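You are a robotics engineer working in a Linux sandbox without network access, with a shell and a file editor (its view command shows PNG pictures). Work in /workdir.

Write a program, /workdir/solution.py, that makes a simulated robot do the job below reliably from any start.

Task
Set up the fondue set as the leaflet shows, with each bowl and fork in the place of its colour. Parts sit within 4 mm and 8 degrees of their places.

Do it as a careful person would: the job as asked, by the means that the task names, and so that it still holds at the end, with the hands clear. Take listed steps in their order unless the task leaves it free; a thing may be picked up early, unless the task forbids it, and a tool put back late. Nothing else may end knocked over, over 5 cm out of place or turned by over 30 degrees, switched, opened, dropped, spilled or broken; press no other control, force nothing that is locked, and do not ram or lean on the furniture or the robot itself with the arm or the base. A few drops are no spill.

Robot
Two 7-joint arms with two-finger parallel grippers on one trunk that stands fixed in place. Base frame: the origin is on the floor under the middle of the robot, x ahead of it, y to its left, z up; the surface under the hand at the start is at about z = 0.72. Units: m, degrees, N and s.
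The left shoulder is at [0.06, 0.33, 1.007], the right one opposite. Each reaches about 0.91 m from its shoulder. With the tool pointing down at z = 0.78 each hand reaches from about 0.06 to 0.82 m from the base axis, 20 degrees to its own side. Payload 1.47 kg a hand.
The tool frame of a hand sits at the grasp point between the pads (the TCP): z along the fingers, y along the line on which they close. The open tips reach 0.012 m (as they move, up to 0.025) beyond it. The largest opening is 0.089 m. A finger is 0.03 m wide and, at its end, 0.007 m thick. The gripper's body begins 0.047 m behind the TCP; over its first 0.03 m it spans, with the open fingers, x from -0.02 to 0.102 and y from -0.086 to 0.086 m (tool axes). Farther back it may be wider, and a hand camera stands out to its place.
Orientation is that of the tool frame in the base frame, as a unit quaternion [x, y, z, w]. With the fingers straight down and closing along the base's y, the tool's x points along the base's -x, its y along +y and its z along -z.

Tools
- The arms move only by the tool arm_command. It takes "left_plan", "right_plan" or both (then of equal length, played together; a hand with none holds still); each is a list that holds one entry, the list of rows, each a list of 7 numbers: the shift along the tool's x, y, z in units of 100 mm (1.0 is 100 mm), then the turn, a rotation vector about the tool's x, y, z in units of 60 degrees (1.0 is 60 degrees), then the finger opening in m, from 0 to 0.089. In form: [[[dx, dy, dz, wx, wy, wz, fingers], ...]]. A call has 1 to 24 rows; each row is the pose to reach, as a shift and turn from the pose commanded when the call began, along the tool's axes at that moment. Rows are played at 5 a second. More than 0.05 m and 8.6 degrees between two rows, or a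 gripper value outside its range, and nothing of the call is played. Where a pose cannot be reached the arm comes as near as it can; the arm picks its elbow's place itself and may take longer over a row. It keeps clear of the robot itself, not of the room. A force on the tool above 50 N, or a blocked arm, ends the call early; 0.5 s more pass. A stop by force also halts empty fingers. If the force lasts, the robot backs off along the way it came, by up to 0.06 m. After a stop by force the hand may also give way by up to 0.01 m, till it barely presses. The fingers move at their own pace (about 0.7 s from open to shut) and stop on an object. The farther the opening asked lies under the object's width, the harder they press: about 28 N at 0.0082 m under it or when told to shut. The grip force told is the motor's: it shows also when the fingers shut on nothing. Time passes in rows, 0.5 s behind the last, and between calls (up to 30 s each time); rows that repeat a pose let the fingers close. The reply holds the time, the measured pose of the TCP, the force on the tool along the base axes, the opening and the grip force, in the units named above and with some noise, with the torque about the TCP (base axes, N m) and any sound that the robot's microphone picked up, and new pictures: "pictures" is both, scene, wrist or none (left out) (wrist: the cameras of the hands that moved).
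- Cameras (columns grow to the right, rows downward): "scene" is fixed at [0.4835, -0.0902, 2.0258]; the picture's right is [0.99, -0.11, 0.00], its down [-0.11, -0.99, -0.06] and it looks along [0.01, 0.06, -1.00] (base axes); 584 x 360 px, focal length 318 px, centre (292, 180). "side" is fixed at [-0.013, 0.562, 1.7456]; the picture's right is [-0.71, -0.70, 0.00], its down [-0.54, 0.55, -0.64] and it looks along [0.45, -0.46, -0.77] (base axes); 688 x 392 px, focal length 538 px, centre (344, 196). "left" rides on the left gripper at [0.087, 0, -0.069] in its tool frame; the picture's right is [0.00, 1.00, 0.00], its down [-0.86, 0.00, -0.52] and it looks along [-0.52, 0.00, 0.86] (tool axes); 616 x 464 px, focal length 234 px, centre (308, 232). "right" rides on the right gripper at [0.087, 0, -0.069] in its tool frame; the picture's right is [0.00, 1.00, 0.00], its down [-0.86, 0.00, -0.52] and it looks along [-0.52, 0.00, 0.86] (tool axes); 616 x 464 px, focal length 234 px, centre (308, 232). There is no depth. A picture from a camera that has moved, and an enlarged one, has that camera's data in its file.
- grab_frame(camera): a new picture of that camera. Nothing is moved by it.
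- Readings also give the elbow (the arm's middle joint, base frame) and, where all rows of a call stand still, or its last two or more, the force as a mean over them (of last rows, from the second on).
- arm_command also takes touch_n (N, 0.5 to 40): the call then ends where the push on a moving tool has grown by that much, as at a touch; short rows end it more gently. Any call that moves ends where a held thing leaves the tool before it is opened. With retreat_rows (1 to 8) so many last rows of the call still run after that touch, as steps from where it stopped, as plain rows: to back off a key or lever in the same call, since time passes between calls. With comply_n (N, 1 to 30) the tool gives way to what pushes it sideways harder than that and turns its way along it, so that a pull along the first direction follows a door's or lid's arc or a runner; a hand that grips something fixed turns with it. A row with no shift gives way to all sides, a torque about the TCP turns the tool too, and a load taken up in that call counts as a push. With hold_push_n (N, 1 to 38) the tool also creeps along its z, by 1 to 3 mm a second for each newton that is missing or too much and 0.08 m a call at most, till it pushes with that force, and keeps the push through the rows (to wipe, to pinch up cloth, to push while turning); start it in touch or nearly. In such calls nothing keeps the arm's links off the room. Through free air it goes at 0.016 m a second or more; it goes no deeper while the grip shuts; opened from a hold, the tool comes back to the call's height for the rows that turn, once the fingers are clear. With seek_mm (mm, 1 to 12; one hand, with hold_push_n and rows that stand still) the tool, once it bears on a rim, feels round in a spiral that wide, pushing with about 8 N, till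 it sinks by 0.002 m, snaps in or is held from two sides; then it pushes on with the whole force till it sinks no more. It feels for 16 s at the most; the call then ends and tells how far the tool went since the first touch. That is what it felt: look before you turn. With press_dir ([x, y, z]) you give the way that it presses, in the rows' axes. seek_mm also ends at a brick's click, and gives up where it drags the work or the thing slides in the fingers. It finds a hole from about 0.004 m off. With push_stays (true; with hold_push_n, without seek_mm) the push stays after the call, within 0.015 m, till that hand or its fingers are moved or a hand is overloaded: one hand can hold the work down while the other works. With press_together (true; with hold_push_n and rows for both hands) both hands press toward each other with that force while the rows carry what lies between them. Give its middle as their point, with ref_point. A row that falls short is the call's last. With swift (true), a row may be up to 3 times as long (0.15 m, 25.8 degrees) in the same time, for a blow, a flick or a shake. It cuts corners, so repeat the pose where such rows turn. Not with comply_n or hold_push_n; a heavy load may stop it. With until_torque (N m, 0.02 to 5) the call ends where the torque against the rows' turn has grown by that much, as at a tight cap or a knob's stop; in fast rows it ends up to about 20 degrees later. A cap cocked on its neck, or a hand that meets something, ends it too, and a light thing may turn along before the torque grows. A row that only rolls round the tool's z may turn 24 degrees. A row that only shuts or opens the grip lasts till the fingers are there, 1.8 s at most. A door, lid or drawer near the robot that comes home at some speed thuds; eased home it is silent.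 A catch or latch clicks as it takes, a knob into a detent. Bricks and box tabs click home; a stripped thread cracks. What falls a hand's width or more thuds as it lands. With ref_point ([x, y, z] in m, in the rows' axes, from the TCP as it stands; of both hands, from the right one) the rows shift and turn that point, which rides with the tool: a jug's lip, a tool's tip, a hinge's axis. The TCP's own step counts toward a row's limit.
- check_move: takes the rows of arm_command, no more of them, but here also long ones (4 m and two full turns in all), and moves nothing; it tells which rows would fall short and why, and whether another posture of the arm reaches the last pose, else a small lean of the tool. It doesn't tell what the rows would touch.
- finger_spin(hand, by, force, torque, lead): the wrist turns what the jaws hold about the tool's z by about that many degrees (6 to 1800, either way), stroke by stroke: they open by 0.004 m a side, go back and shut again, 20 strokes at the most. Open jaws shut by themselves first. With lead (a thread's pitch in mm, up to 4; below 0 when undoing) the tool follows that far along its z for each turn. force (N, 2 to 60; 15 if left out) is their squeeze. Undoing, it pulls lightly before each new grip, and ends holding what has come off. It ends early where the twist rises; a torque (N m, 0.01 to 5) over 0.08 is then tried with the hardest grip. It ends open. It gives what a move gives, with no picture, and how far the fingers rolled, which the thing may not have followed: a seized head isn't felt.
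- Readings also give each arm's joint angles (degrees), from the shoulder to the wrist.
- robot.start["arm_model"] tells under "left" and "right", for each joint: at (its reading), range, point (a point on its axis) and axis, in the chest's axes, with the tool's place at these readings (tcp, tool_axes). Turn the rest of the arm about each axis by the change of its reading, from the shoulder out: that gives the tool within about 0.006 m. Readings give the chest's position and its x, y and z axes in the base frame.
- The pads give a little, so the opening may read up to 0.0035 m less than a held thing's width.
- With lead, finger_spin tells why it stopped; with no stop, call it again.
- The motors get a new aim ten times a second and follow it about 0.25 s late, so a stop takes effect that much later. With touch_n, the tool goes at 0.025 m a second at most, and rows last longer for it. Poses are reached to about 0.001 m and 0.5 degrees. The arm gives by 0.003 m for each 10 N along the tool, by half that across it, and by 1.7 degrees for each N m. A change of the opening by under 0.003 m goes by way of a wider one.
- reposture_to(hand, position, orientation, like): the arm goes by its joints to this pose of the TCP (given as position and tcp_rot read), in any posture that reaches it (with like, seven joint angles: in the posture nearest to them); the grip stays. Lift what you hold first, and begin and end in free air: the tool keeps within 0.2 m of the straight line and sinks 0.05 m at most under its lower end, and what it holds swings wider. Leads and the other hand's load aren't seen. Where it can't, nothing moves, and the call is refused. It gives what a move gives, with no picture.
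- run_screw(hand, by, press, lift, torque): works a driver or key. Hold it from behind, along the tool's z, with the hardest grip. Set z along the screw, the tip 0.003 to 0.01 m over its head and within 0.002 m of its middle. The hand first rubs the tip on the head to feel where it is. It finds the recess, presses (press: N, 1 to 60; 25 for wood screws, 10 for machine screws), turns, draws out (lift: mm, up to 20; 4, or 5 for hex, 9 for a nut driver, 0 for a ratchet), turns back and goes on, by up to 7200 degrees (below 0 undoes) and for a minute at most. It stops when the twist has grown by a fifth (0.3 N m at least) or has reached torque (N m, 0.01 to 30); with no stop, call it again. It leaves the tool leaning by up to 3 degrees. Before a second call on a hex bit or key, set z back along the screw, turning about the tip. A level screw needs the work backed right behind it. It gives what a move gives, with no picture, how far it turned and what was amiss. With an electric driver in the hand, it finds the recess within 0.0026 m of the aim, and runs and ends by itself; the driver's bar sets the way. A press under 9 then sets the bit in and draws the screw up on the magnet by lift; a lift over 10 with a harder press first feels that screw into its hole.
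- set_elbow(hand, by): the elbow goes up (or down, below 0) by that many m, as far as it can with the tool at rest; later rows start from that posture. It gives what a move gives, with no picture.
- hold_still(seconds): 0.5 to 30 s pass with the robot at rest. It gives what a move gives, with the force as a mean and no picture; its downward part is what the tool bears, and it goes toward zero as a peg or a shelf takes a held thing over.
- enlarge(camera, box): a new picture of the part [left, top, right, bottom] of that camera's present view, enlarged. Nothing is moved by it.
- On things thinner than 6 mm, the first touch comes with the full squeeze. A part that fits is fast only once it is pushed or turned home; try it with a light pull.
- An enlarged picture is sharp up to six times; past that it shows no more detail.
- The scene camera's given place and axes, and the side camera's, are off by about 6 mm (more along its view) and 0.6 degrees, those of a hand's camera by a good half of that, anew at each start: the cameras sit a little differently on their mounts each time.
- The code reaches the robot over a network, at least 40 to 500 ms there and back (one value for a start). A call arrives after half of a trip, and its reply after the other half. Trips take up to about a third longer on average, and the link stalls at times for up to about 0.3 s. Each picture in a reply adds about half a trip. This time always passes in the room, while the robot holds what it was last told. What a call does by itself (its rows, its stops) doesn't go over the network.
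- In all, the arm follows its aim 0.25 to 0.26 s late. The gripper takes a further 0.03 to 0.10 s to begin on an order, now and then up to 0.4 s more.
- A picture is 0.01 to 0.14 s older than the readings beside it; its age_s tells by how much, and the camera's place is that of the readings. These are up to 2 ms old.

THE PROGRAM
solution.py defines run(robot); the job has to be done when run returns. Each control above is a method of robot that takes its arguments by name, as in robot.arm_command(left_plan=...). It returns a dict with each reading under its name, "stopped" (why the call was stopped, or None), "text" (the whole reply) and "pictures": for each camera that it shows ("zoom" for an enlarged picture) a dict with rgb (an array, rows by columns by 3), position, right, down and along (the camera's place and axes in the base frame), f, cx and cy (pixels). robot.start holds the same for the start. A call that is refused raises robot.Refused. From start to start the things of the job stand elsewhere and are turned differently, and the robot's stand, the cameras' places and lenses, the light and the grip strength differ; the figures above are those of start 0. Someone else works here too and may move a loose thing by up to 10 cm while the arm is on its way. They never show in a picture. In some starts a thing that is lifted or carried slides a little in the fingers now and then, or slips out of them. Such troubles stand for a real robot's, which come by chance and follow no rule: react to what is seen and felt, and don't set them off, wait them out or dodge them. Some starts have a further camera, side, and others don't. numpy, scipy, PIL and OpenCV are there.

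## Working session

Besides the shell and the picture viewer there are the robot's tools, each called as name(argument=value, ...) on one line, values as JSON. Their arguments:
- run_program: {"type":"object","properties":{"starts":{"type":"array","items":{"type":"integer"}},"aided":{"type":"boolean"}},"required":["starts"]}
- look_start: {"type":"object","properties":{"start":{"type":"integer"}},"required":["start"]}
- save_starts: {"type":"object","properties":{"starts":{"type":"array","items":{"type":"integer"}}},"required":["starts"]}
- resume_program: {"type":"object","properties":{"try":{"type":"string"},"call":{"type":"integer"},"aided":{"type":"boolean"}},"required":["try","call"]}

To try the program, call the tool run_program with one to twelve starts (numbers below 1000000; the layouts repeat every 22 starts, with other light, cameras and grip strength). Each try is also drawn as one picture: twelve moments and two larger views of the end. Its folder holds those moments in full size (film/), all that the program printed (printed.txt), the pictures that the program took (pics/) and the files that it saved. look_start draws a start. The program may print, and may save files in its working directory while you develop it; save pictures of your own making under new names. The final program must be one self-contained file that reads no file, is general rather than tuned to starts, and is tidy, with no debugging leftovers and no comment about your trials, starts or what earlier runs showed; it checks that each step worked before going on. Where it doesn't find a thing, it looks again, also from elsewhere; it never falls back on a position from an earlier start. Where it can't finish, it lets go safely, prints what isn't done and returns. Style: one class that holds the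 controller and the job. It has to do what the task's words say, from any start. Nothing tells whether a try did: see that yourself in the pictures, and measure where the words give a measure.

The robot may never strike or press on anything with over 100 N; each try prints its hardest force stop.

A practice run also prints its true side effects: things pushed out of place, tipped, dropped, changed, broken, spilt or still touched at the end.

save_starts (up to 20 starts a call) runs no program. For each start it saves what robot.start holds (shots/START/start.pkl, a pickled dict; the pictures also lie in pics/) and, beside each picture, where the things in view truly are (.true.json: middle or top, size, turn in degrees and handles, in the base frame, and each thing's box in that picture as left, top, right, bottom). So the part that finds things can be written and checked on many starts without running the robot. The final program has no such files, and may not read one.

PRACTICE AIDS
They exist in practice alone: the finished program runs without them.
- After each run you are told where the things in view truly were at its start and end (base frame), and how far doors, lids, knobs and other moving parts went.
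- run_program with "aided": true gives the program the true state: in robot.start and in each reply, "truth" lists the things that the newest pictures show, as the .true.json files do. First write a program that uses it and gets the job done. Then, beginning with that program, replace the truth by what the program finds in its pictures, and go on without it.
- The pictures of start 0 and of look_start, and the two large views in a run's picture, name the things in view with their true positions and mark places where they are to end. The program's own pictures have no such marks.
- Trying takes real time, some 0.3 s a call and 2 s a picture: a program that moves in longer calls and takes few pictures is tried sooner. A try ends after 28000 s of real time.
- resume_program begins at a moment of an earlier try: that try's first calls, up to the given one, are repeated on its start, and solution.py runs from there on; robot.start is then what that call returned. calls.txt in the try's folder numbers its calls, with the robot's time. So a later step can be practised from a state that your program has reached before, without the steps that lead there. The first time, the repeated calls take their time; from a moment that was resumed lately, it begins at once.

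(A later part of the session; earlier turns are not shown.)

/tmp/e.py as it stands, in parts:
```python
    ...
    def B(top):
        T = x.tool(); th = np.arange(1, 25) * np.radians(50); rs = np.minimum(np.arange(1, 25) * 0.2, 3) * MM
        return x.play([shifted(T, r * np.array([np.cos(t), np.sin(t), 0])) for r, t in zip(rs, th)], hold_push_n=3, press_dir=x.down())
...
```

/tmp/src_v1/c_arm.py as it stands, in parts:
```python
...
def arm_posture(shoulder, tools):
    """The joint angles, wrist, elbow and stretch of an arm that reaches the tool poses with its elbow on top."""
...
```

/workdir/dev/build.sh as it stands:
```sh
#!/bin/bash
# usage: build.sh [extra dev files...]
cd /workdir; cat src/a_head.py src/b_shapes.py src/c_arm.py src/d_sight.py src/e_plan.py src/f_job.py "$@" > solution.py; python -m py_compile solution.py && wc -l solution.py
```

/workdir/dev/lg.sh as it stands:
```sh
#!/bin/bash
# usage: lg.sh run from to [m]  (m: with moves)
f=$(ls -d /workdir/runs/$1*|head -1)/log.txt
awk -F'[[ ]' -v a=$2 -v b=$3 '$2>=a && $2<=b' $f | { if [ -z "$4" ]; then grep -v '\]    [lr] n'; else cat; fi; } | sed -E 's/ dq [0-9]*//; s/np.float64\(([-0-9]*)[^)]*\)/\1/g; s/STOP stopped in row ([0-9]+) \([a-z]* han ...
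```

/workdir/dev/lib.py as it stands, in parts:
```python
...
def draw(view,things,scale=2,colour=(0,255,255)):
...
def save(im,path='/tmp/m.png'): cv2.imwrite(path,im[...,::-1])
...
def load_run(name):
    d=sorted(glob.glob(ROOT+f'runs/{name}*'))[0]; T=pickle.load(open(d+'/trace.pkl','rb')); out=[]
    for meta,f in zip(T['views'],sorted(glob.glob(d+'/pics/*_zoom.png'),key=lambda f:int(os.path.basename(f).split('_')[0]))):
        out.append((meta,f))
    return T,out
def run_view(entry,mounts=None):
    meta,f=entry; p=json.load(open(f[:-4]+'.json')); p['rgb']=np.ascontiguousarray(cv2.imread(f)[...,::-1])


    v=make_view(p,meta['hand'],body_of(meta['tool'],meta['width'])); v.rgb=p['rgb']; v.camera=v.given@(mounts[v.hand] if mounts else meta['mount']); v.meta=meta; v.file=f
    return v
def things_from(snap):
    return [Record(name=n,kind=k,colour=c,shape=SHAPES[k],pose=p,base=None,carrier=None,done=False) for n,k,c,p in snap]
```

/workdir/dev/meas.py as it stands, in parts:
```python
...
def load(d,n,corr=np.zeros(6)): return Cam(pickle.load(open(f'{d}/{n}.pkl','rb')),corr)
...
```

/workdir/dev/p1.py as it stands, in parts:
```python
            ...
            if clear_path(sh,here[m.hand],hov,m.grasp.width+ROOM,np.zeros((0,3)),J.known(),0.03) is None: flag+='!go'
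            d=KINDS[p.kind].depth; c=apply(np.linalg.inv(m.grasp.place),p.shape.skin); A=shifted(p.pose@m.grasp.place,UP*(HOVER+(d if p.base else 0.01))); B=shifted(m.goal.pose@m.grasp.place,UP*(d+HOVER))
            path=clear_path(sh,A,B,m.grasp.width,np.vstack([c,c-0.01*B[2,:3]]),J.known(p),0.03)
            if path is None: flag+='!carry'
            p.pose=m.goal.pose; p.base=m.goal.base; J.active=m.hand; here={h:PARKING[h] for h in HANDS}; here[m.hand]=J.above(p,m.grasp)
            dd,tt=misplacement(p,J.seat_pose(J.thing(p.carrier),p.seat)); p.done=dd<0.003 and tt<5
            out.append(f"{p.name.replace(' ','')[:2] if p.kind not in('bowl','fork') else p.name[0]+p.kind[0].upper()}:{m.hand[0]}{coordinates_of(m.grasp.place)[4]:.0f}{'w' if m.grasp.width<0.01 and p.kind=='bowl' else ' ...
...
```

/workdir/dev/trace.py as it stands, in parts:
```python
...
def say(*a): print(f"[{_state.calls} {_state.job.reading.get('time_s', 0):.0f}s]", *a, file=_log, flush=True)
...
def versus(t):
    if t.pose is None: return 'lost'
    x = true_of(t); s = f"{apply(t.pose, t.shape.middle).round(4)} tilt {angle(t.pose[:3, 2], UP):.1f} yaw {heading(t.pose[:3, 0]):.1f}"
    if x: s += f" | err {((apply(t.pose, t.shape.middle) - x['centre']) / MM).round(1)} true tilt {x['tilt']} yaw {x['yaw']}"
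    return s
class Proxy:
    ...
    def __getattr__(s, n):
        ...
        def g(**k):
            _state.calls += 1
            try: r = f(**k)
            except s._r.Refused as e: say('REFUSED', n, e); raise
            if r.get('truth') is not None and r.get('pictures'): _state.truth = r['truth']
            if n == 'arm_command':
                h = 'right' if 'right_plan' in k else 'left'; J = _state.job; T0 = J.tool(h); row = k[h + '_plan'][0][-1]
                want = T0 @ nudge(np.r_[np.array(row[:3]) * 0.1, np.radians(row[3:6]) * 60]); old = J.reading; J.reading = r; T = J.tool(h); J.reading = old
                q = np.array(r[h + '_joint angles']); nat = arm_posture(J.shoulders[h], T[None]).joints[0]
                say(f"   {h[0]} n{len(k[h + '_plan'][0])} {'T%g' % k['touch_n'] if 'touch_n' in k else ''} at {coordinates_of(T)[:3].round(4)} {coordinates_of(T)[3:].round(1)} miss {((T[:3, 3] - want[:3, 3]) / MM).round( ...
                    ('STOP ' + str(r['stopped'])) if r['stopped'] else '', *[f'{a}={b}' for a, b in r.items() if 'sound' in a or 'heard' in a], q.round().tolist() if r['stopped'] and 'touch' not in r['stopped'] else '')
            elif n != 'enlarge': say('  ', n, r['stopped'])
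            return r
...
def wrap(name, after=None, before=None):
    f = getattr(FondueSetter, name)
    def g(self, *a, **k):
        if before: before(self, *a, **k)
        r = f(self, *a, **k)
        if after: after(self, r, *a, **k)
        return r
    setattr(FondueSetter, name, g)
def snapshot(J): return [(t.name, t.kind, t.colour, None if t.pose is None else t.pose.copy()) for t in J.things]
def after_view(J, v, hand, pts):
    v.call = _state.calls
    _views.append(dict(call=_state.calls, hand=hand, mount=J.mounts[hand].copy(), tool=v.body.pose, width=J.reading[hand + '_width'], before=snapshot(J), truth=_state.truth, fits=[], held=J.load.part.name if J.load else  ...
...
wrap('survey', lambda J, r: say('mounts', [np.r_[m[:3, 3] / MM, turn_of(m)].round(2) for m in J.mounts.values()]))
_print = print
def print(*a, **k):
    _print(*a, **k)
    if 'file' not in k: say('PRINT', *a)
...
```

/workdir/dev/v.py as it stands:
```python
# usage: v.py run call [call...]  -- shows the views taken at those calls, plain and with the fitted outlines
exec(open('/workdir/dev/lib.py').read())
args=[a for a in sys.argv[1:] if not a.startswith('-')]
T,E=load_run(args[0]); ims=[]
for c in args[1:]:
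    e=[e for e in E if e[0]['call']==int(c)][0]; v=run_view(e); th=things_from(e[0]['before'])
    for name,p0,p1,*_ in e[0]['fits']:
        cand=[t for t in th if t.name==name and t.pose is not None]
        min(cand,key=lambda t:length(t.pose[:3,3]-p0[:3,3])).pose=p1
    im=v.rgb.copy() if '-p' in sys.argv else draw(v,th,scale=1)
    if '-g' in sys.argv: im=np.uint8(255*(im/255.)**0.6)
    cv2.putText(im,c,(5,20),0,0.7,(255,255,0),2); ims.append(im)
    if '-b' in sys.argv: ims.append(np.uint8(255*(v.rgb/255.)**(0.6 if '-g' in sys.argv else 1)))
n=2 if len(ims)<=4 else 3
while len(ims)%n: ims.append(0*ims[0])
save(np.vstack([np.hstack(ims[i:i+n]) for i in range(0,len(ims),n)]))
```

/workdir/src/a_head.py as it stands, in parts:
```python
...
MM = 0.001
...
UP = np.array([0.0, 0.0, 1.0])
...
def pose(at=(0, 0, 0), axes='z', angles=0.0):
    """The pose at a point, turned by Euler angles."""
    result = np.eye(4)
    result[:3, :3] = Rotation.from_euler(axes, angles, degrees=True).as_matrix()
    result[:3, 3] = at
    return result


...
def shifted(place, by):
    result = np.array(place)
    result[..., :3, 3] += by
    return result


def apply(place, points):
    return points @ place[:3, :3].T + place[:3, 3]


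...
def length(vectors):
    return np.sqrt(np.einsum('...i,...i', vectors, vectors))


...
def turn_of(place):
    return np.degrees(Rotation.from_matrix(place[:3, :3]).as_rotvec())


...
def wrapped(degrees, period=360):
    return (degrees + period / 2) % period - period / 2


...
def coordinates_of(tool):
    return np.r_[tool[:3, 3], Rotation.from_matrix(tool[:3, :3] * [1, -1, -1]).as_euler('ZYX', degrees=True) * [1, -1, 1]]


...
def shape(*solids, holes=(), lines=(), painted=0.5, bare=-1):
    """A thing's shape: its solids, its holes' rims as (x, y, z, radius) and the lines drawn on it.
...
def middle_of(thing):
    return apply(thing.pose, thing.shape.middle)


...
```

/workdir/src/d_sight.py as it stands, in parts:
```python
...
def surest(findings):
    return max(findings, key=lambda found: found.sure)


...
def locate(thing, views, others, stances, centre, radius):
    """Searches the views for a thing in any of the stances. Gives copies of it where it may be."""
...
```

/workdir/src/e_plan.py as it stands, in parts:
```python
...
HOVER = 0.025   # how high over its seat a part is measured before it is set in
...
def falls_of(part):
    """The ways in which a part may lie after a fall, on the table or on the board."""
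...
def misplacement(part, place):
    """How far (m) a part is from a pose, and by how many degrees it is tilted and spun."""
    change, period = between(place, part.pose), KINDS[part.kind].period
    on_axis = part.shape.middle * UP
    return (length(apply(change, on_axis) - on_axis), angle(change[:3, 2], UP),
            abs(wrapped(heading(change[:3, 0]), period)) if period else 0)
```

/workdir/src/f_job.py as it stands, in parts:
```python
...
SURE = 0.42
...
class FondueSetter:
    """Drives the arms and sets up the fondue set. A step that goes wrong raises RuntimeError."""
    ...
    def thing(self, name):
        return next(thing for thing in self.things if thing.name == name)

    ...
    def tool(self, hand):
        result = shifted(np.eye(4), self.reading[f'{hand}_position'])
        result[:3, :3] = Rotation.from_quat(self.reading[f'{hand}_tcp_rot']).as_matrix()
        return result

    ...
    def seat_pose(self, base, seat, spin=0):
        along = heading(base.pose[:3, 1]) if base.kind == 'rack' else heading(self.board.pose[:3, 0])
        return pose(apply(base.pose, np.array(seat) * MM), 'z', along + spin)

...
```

View /workdir/start0/pics/000_side.png

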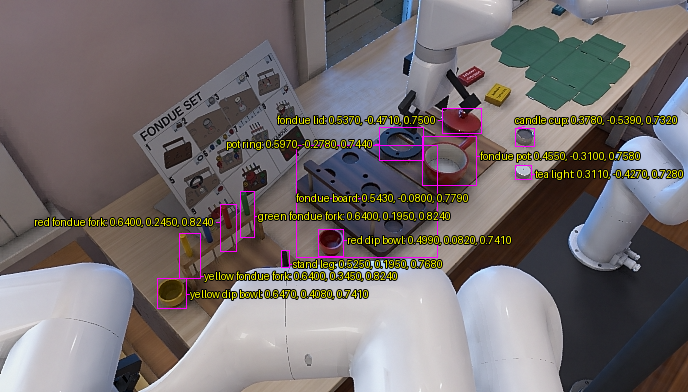

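```bash
cd /workdir; python - <<'E'
s=open('dev/trace.py').read()
a=s.index("def after_view("); b=s.index("_print = print")
new='''def after_view(J, v, hand, *pts):
    v.call = _state.calls
    _views.append(dict(call=_state.calls, hand=hand, mount=J.mounts[hand].copy(), tool=v.body.pose, width=J.reading[hand + '_width'], before=snapshot(J), truth=_state.truth, fits=[], held=J.load.part.name if J.load else None))
wrap('view', after_view)
_accept = FondueSetter.accept
def accept(J, t, found, least=SURE):
    p0 = t.pose; r = _accept(J, t, found, least)
    moved = '' if p0 is None else ((apply(found.pose, t.shape.middle) - apply(p0, t.shape.middle)) / MM).round(1)
    say('accept', t.name, 'OK' if r else 'FAILED', f'{found.sure:.2f} moved {moved}', versus(found))
    if _views: _views[-1]['fits'].append((t.name, found.pose if p0 is None else p0, found.pose, found.sure, J.things.index(t) if False else [i for i, x in enumerate(J.things) if x is t][0]))
    return r
FondueSetter.accept = accept
wrap('note_seat', lambda J, r, t: say('seat', t.name, t.base and t.base.name, t.done) if t.base else None)
wrap('spot_standing', lambda J, r, t, *a, **k: None if r else say('spot_standing', t.name, r))
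wrap('spot_anyhow', lambda J, r, t, *a, **k: say('spot_anyhow', t.name, r, f'cpu {time.process_time():.0f}'))
wrap('plan', lambda J, m, p, *a, **k: say('PLAN', p.name, m.hand, f"lean {coordinates_of(m.grasp.place)[4]:.0f} width {m.grasp.width / MM:.0f} cost {m.cost:.2f} to {(m.goal.base.name, m.goal.seat, m.goal.spin) if m.goal.base else m.goal.pose[:3, 3].round(3)} cpu {time.process_time():.0f}"))
wrap('set_in', lambda J, r, seated, d: say('set_in', r, f'left {(J.tool(J.load.hand)[2, 3] - seated[2, 3]) / MM:.1f}'))
wrap('survey', lambda J, r: say('mounts', [np.r_[m[:3, 3] / MM, turn_of(m)].round(2) for m in J.mounts.values()], f'cpu {time.process_time():.0f}'))
wrap('set_up', lambda J, r, p: say('DONE', p.name))
'''
s=s[:a]+new+s[b:]
s=s.replace("dq {np.abs(wrapped(q - nat)).max():.0f}\"", "el {length(np.array(r[h + '_elbow']) - arm_posture(J.shoulders[h], T[None]).elbow[0]) / MM:.0f}\"")
s=s.replace("{'T%g' % k['touch_n'] if 'touch_n' in k else ''}", "{'T%g' % k['touch_n'] if 'touch_n' in k else ''}{'SEEK' if 'seek_mm' in k else ''}")
s=s.replace("J.things.index(t) if False else ","")
open('dev/trace.py','w').write(s)
s=open('dev/v.py').read()
a=s.index("    for name,p0,p1"); b=s.index("    im=v.rgb.copy()")
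s=s[:a]+"""    for f in e[0]['fits']:
        if len(f)==5: th[f[4]].pose=f[2]
        else: min([t for t in th if t.name==f[0] and t.pose is not None],key=lambda t:length(t.pose[:3,3]-f[1][:3,3])).pose=f[2]
"""+s[b:]
open('dev/v.py','w').write(s)
s=open('dev/p1.py').read()
s=s.replace("dd,tt=misplacement(p,J.seat_pose(J.thing(p.carrier),p.seat)); p.done=dd<0.003 and tt<5","dd,tt,ss=misplacement(p,J.seat_pose(J.thing(p.carrier),p.seat)); p.done=dd<0.003 and tt<5 and ss<5")
s=s.replace("B=shifted(m.goal.pose@m.grasp.place,UP*(d+HOVER))","B=shifted(m.goal.pose@m.grasp.place,UP*(m.goal.depth+HOVER))")
s=s.replace("np.vstack([c,c-0.01*B[2,:3]])","c")
open('dev/p1.py','w').write(s)
E
sed -i 's/ dq \[0-9\]\*\/\/;/ dq [0-9]*\/\/;/' dev/lg.sh
export OMP_NUM_THREADS=1 OPENBLAS_NUM_THREADS=1
dev/build.sh dev/trace.py; (timeout 560 python dev/p1.py 0 1 2 3 4 5 6 7 8 9 10 > /tmp/p1a.txt 2>&1 & timeout 560 python dev/p1.py 11 12 13 14 15 16 17 18 19 20 21 > /tmp/p1b.txt 2>&1; wait); cat /tmp/p1a.txt /tmp/p1b.txt
```

```text
1457 solution.py
0 11s cu:r-10/0.1 te:r-20/0.2 le:r-0/0.0 le:r-0/0.0 le:r10/0.1 ri:r-0/0.3 bB:r20/0.3 gB:r-10/0.2 yB:l-10/0.7 rB:l-0/0.1 bF:l10/0.3 gF:l-0/0.2 yF:l-0/0.2 rF:l-0/0.2 po:l10/0.1 li:r-0/0.3
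1 16s cu:r-10/0.1 te:r-0/0.0 le:r-0/0.0 le:r-0/0.0 le:r10/0.1 ri:r-0/0.3 bB:r-0/0.0 gB:l10/0.6 yB:l40w/5.0 rB:r10/0.3 bF:l20/0.7 gF:l30/0.6 yF:l30/0.9 rF:l-40/1.5 po:r-0/0.7 li:r-0/0.1
2 12s cu:r-10/0.1 te:r-0/0.0 le:r-0/0.0 le:r-0/0.0 le:r10/0.1 ri:r-0/0.3 bB:r20/0.4 gB:l-10/0.4 yB:l10/0.4 rB:l-10/0.1 bF:l10/0.3 gF:l20/0.4 yF:l20/0.5 rF:l30/0.6 po:l-0/0.7 li:r-0/0.3
3 6s cu:r-10/0.1 te:r40/1.5 le:r10/0.1 le:r20/0.2 le:l10/0.4 ri:r-0/0.5 bB:l20/0.6 gB:l30/2.7 yB:l-10/0.2 rB:l-10/0.1 bF:l-40/2.3 gF:l-40/1.4 yF:l30/0.7 rF:l30/0.5 po:l-0/0.1 li:l20/0.4
4 15s cu:r-10/0.1 te:r-0/0.0 le:r-0/0.0 le:r-0/0.0 le:r10/0.1 ri:r-0/0.2 bB:r-0/0.0 gB:l30/2.0>> gB:r10/0.5 yB:r10/0.3 rB:l10/0.4 bF:l30/1.4>> bF:r30/0.9 gF:r-40/1.8 yF:l-50/2.0 rF:l-50/1.5 po:r-0/0.5 li:r20/0.2
5 10s cu:r-10/0.1 te:r-10/0.1 le:r-0/0.0 le:r-0/0.0 le:r10/0.1 ri:r-0/0.4 bB:r10/0.1 gB:l-10/0.4 yB:l-0/1.2 rB:l20/0.2 bF:l-0/0.0 gF:l-0/0.0 yF:l-0/0.0 rF:l-0/0.1 po:l-0/0.2 li:r-0/0.3
6 10s cu:r-0/0.0 te:r10/0.1 le:r-0/0.0 le:r-0/0.0 le:r10/0.1 ri:r-0/0.3 bB:r-0/0.0 gB:l-10/0.7 yB:l10/0.2 rB:l-10/0.1 bF:l-0/0.2 gF:l10/0.2 yF:l10/0.3 rF:l20/0.5 po:l-0/0.4 li:r-0/0.3
7 14s cu:r-10/0.1 te:r-10/0.1 le:r10/0.1 le:r20/0.2 le:l-0/0.3 ri:r-0/0.6 bB:l-0/0.3 gB:l20/2.2 yB:l20/1.4 rB:l20/0.3 bF:l20/0.4 gF:l20/0.5 yF:l30/0.8 rF:l30/1.1 po:r-0/0.7 li:r10/0.1
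8 10s cu:r-0/0.0 te:r-0/0.0 le:r-0/0.0 le:r-0/0.0 le:r-0/0.0 ri:r-0/0.3 bB:r30/1.0 gB:r20/0.6 yB:r10/0.1 rB:l10/0.4 bF:l20/0.4 gF:l20/0.4 yF:l10/0.3 rF:l20/0.4 po:r-0/0.7 li:r10/0.1
9 10s cu:r-0/0.0 te:r-10/0.1 le:r-0/0.0 le:r-0/0.0 le:r10/0.1 ri:r-0/0.3 bB:l20/0.9 gB:l-10/1.2 yB:l-10/0.1 rB:l-10/0.1 bF:l-0/0.2 gF:l-0/0.2 yF:l-0/0.2 rF:l-0/0.2 po:l-0/0.0 li:r-0/0.3
10 7s cu:r-10/0.1 te:r-0/0.0 le:r20/0.3 le:l-0/0.3 le:l-0/0.0 ri:r-0/0.5 bB:l-0/0.3 gB:l10/0.4 yB:l-20/0.3 rB:l-0/0.0 bF:l30/0.6 gF:l30/0.5 yF:l20/0.3 rF:l20/0.2 po:r-10/0.4 li:r-0/0.0
11 11s cu:r-10/0.2 te:r-20/0.2 le:r-0/0.0 le:r-0/0.0 le:r10/0.1 ri:r-0/0.2 bB:l-10/0.4 gB:r-10/0.5 yB:l10/0.4 rB:l30/1.0 bF:l20/0.3 gF:l20/0.2 yF:l10/0.2 rF:l10/0.1 po:l-0/0.4 li:r-0/0.3
12 30s cu:r-0/0.1 te:r-0/0.0 le:r-0/0.0 le:r-0/0.0 le:r10/0.1 ri:r-0/0.2 bB:l-0/0.5 gB:l10/0.2 yB:l-40w/4.1!carry rB:l-10/0.1 bF:l20/0.2 gF:l10/0.1 yF:l10/0.1 rF:l-0/0.0 po:l10/0.4 li:r-0/0.3
13 9s cu:r-10/0.1 te:r-0/0.0 le:r-0/0.0 le:r-0/0.0 le:r10/0.1 ri:r-0/0.2 bB:r-0/0.0 gB:r10/0.1 yB:r10/0.3 rB:r20/0.4 bF:l-40/1.7>> bF:r20/0.5 gF:r-40/1.8 yF:l30/1.6 rF:l30/0.8 po:r-0/0.3 li:r10/0.1
14 11s cu:r-10/0.1 te:r-10/0.1 le:r-0/0.0 le:r10/0.1 le:r10/0.1 ri:r-0/0.3 bB:r20/0.3 gB:r-10/0.1 yB:l10/0.6 rB:l-20/0.7 bF:l-0/0.2 gF:l-0/0.2 yF:l10/0.3 rF:l20/0.4 po:l10/0.3 li:r-0/0.3
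15 13s cu:r-10/0.1 te:r-20/0.2 le:r-0/0.0 le:r-0/0.0 le:r10/0.1 ri:r-0/0.3 bB:r20/0.6 gB:l-10/1.2 yB:l-10/0.2 rB:l20/0.2 bF:l10/0.3 gF:l-0/0.2 yF:l-0/0.2 rF:l-0/0.2 po:l20/0.4 li:r-0/0.3
16 23s cu:r10/0.1 te:r-10/0.1 le:r-0/0.0 le:r10/0.1 le:r10/0.1 ri:r-0/0.4 bB:r20/0.3 gB:l-10/0.7 yB:l20/1.3>> yB:r-10/0.5 rB:r20/0.4 bF:l20/0.5 gF:l20/0.3 yF:l20/0.6 rF:l30/0.6 po:r-0/0.5 li:r20/0.2
17 10s cu:r-10/0.1 te:r30/1.1 le:r10/0.1 le:r20/0.2 le:l-0/0.3 ri:r-0/0.5 bB:l20/1.4 gB:l10/0.6 yB:l10/0.3 rB:l-0/0.0 bF:l30/0.8 gF:l30/0.5 yF:l20/0.4 rF:l20/0.2 po:r-0/0.4 li:r10/0.1
18 9s cu:r-20/0.3 te:r-10/0.1 le:r-0/0.0 le:r10/0.1 le:r10/0.1 ri:r-0/0.2 bB:l10/0.4 gB:l-10/0.2 yB:l-10/0.3 rB:l-10/0.1 bF:l10/0.1 gF:l10/0.1 yF:l-0/0.0 rF:l-0/0.0 po:l-0/0.4 li:r-0/0.3
19 11s cu:r-10/0.1 te:r-10/0.1 le:r-0/0.0 le:r-0/0.0 le:r10/0.1 ri:r-0/0.2 bB:r-0/0.0 gB:r10/0.3 yB:r30/0.7 red bowl:FAIL bF:l20/0.5 gF:l20/0.2 yF:l10/0.1 rF:l10/0.1 po:l10/0.3 li:r-0/0.3
20 19s cu:r-10/0.1 te:r-10/0.1 le:r-0/0.0 le:r-0/0.0 le:r10/0.1 ri:r-0/0.2 bB:r-10/0.1 gB:l10/0.7 yB:l-10/0.4 rB:l-40w/3.2!carry bF:l20/0.3 gF:l20/0.2 yF:l10/0.2 rF:l10/0.1 po:l-0/0.3 li:r-0/0.3
21 27s cu:r-20/0.3 te:r-10/0.1 le:r-0/0.0 le:r10/0.1 le:r20/0.2 ri:r-0/0.2 bB:l-40w/3.3!carry gB:l-10/0.1 yB:l-20/1.1 rB:l-10/0.1 bF:l10/0.2 gF:l10/0.1 yF:l10/0.1 rF:l-0/0.1 po:l-0/0.2 li:r-0/0.3
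```

```bash
cd /workdir; python -m pyflakes solution.py 2>&1 | head; python - <<'E'
import ast,builtins
src=open('/workdir/solution.py').read(); t=ast.parse(src)
defined=set(dir(builtins))
for n in ast.walk(t):
    if isinstance(n,(ast.FunctionDef,ast.ClassDef)): defined.add(n.name)
    if isinstance(n,ast.arg): defined.add(n.arg)
    if isinstance(n,ast.Name) and isinstance(n.ctx,ast.Store): defined.add(n.id)
    if isinstance(n,ast.alias): defined.add((n.asname or n.name).split('.')[0])
    if isinstance(n,ast.ExceptHandler) and n.name: defined.add(n.name)
print({n.id for n in ast.walk(t) if isinstance(n,ast.Name) and n.id not in defined})
meths={n.name for n in ast.walk(t) if isinstance(n,ast.FunctionDef)}|{n.attr for n in ast.walk(t) if isinstance(n,ast.Attribute) and isinstance(n.ctx,ast.Store)}
print({n.attr for n in ast.walk(t) if isinstance(n,ast.Attribute) and isinstance(n.value,ast.Name) and n.value.id=='self' and n.attr not in meths})
E
cat > /tmp/t_fork.py <<'E'
exec(open('/workdir/dev/lib.py').read())
T,E=load_run('012'); mounts=pickle.load(open('/tmp/cal012.pkl','rb'))[0]
e=[e for e in E if e[0]['call']==461][0]; v=run_view(e,mounts); th=things_from(e[0]['before'])
f=[t for t in th if t.name=='green fork'][0]; others=[t for t in th if t.pose is not None and t is not f]
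print([ (t['name'],t['centre'],t['tilt']) for t in e[0]['truth'] if 'fork' in t['name']])
eye=v.camera[:3,3]; d=v.camera[:3,2]; c=eye+d*(0.74-eye[2])/d[2]; print(c)
t0=time.time(); F=locate(f,[v],others,falls_of(f),c,0.21); print(time.time()-t0)
for x in F: print(middle_of(x).round(3),round(x.sure,2),x.pose[:3,2].round(2))
save(draw(v,[surest(F)],1))
E
export OMP_NUM_THREADS=1 OPENBLAS_NUM_THREADS=1; python /tmp/t_fork.py
```

```text
python3.13: No module named pyflakes
set()
set()
[('red fondue fork', [0.64, 0.244, 0.824], 0), ('yellow fondue fork', [0.641, 0.343, 0.824], 0), ('green fondue fork', [0.559, 0.127, 0.727], 90)]
[0.51190929 0.16547866 0.74      ]
3.541294574737549
[0.559 0.127 0.728] 0.71 [-0.94 -0.34  0.02]
[0.563 0.126 0.747] 0.66 [-0.94 -0.32 -0.13]
[0.559 0.127 0.728] 0.71 [-0.94 -0.34  0.02]
[0.563 0.126 0.747] 0.66 [-0.94 -0.32 -0.14]
[0.565 0.128 0.733] 0.62 [-0.93 -0.35  0.14]
[0.566 0.127 0.749] 0.64 [-0.94 -0.33 -0.08]
```

```bash
cd /workdir; dev/build.sh dev/trace.py; ls runs | tail -3
```

```text
1457 solution.py
011_start0
012_start0
013_start0
```

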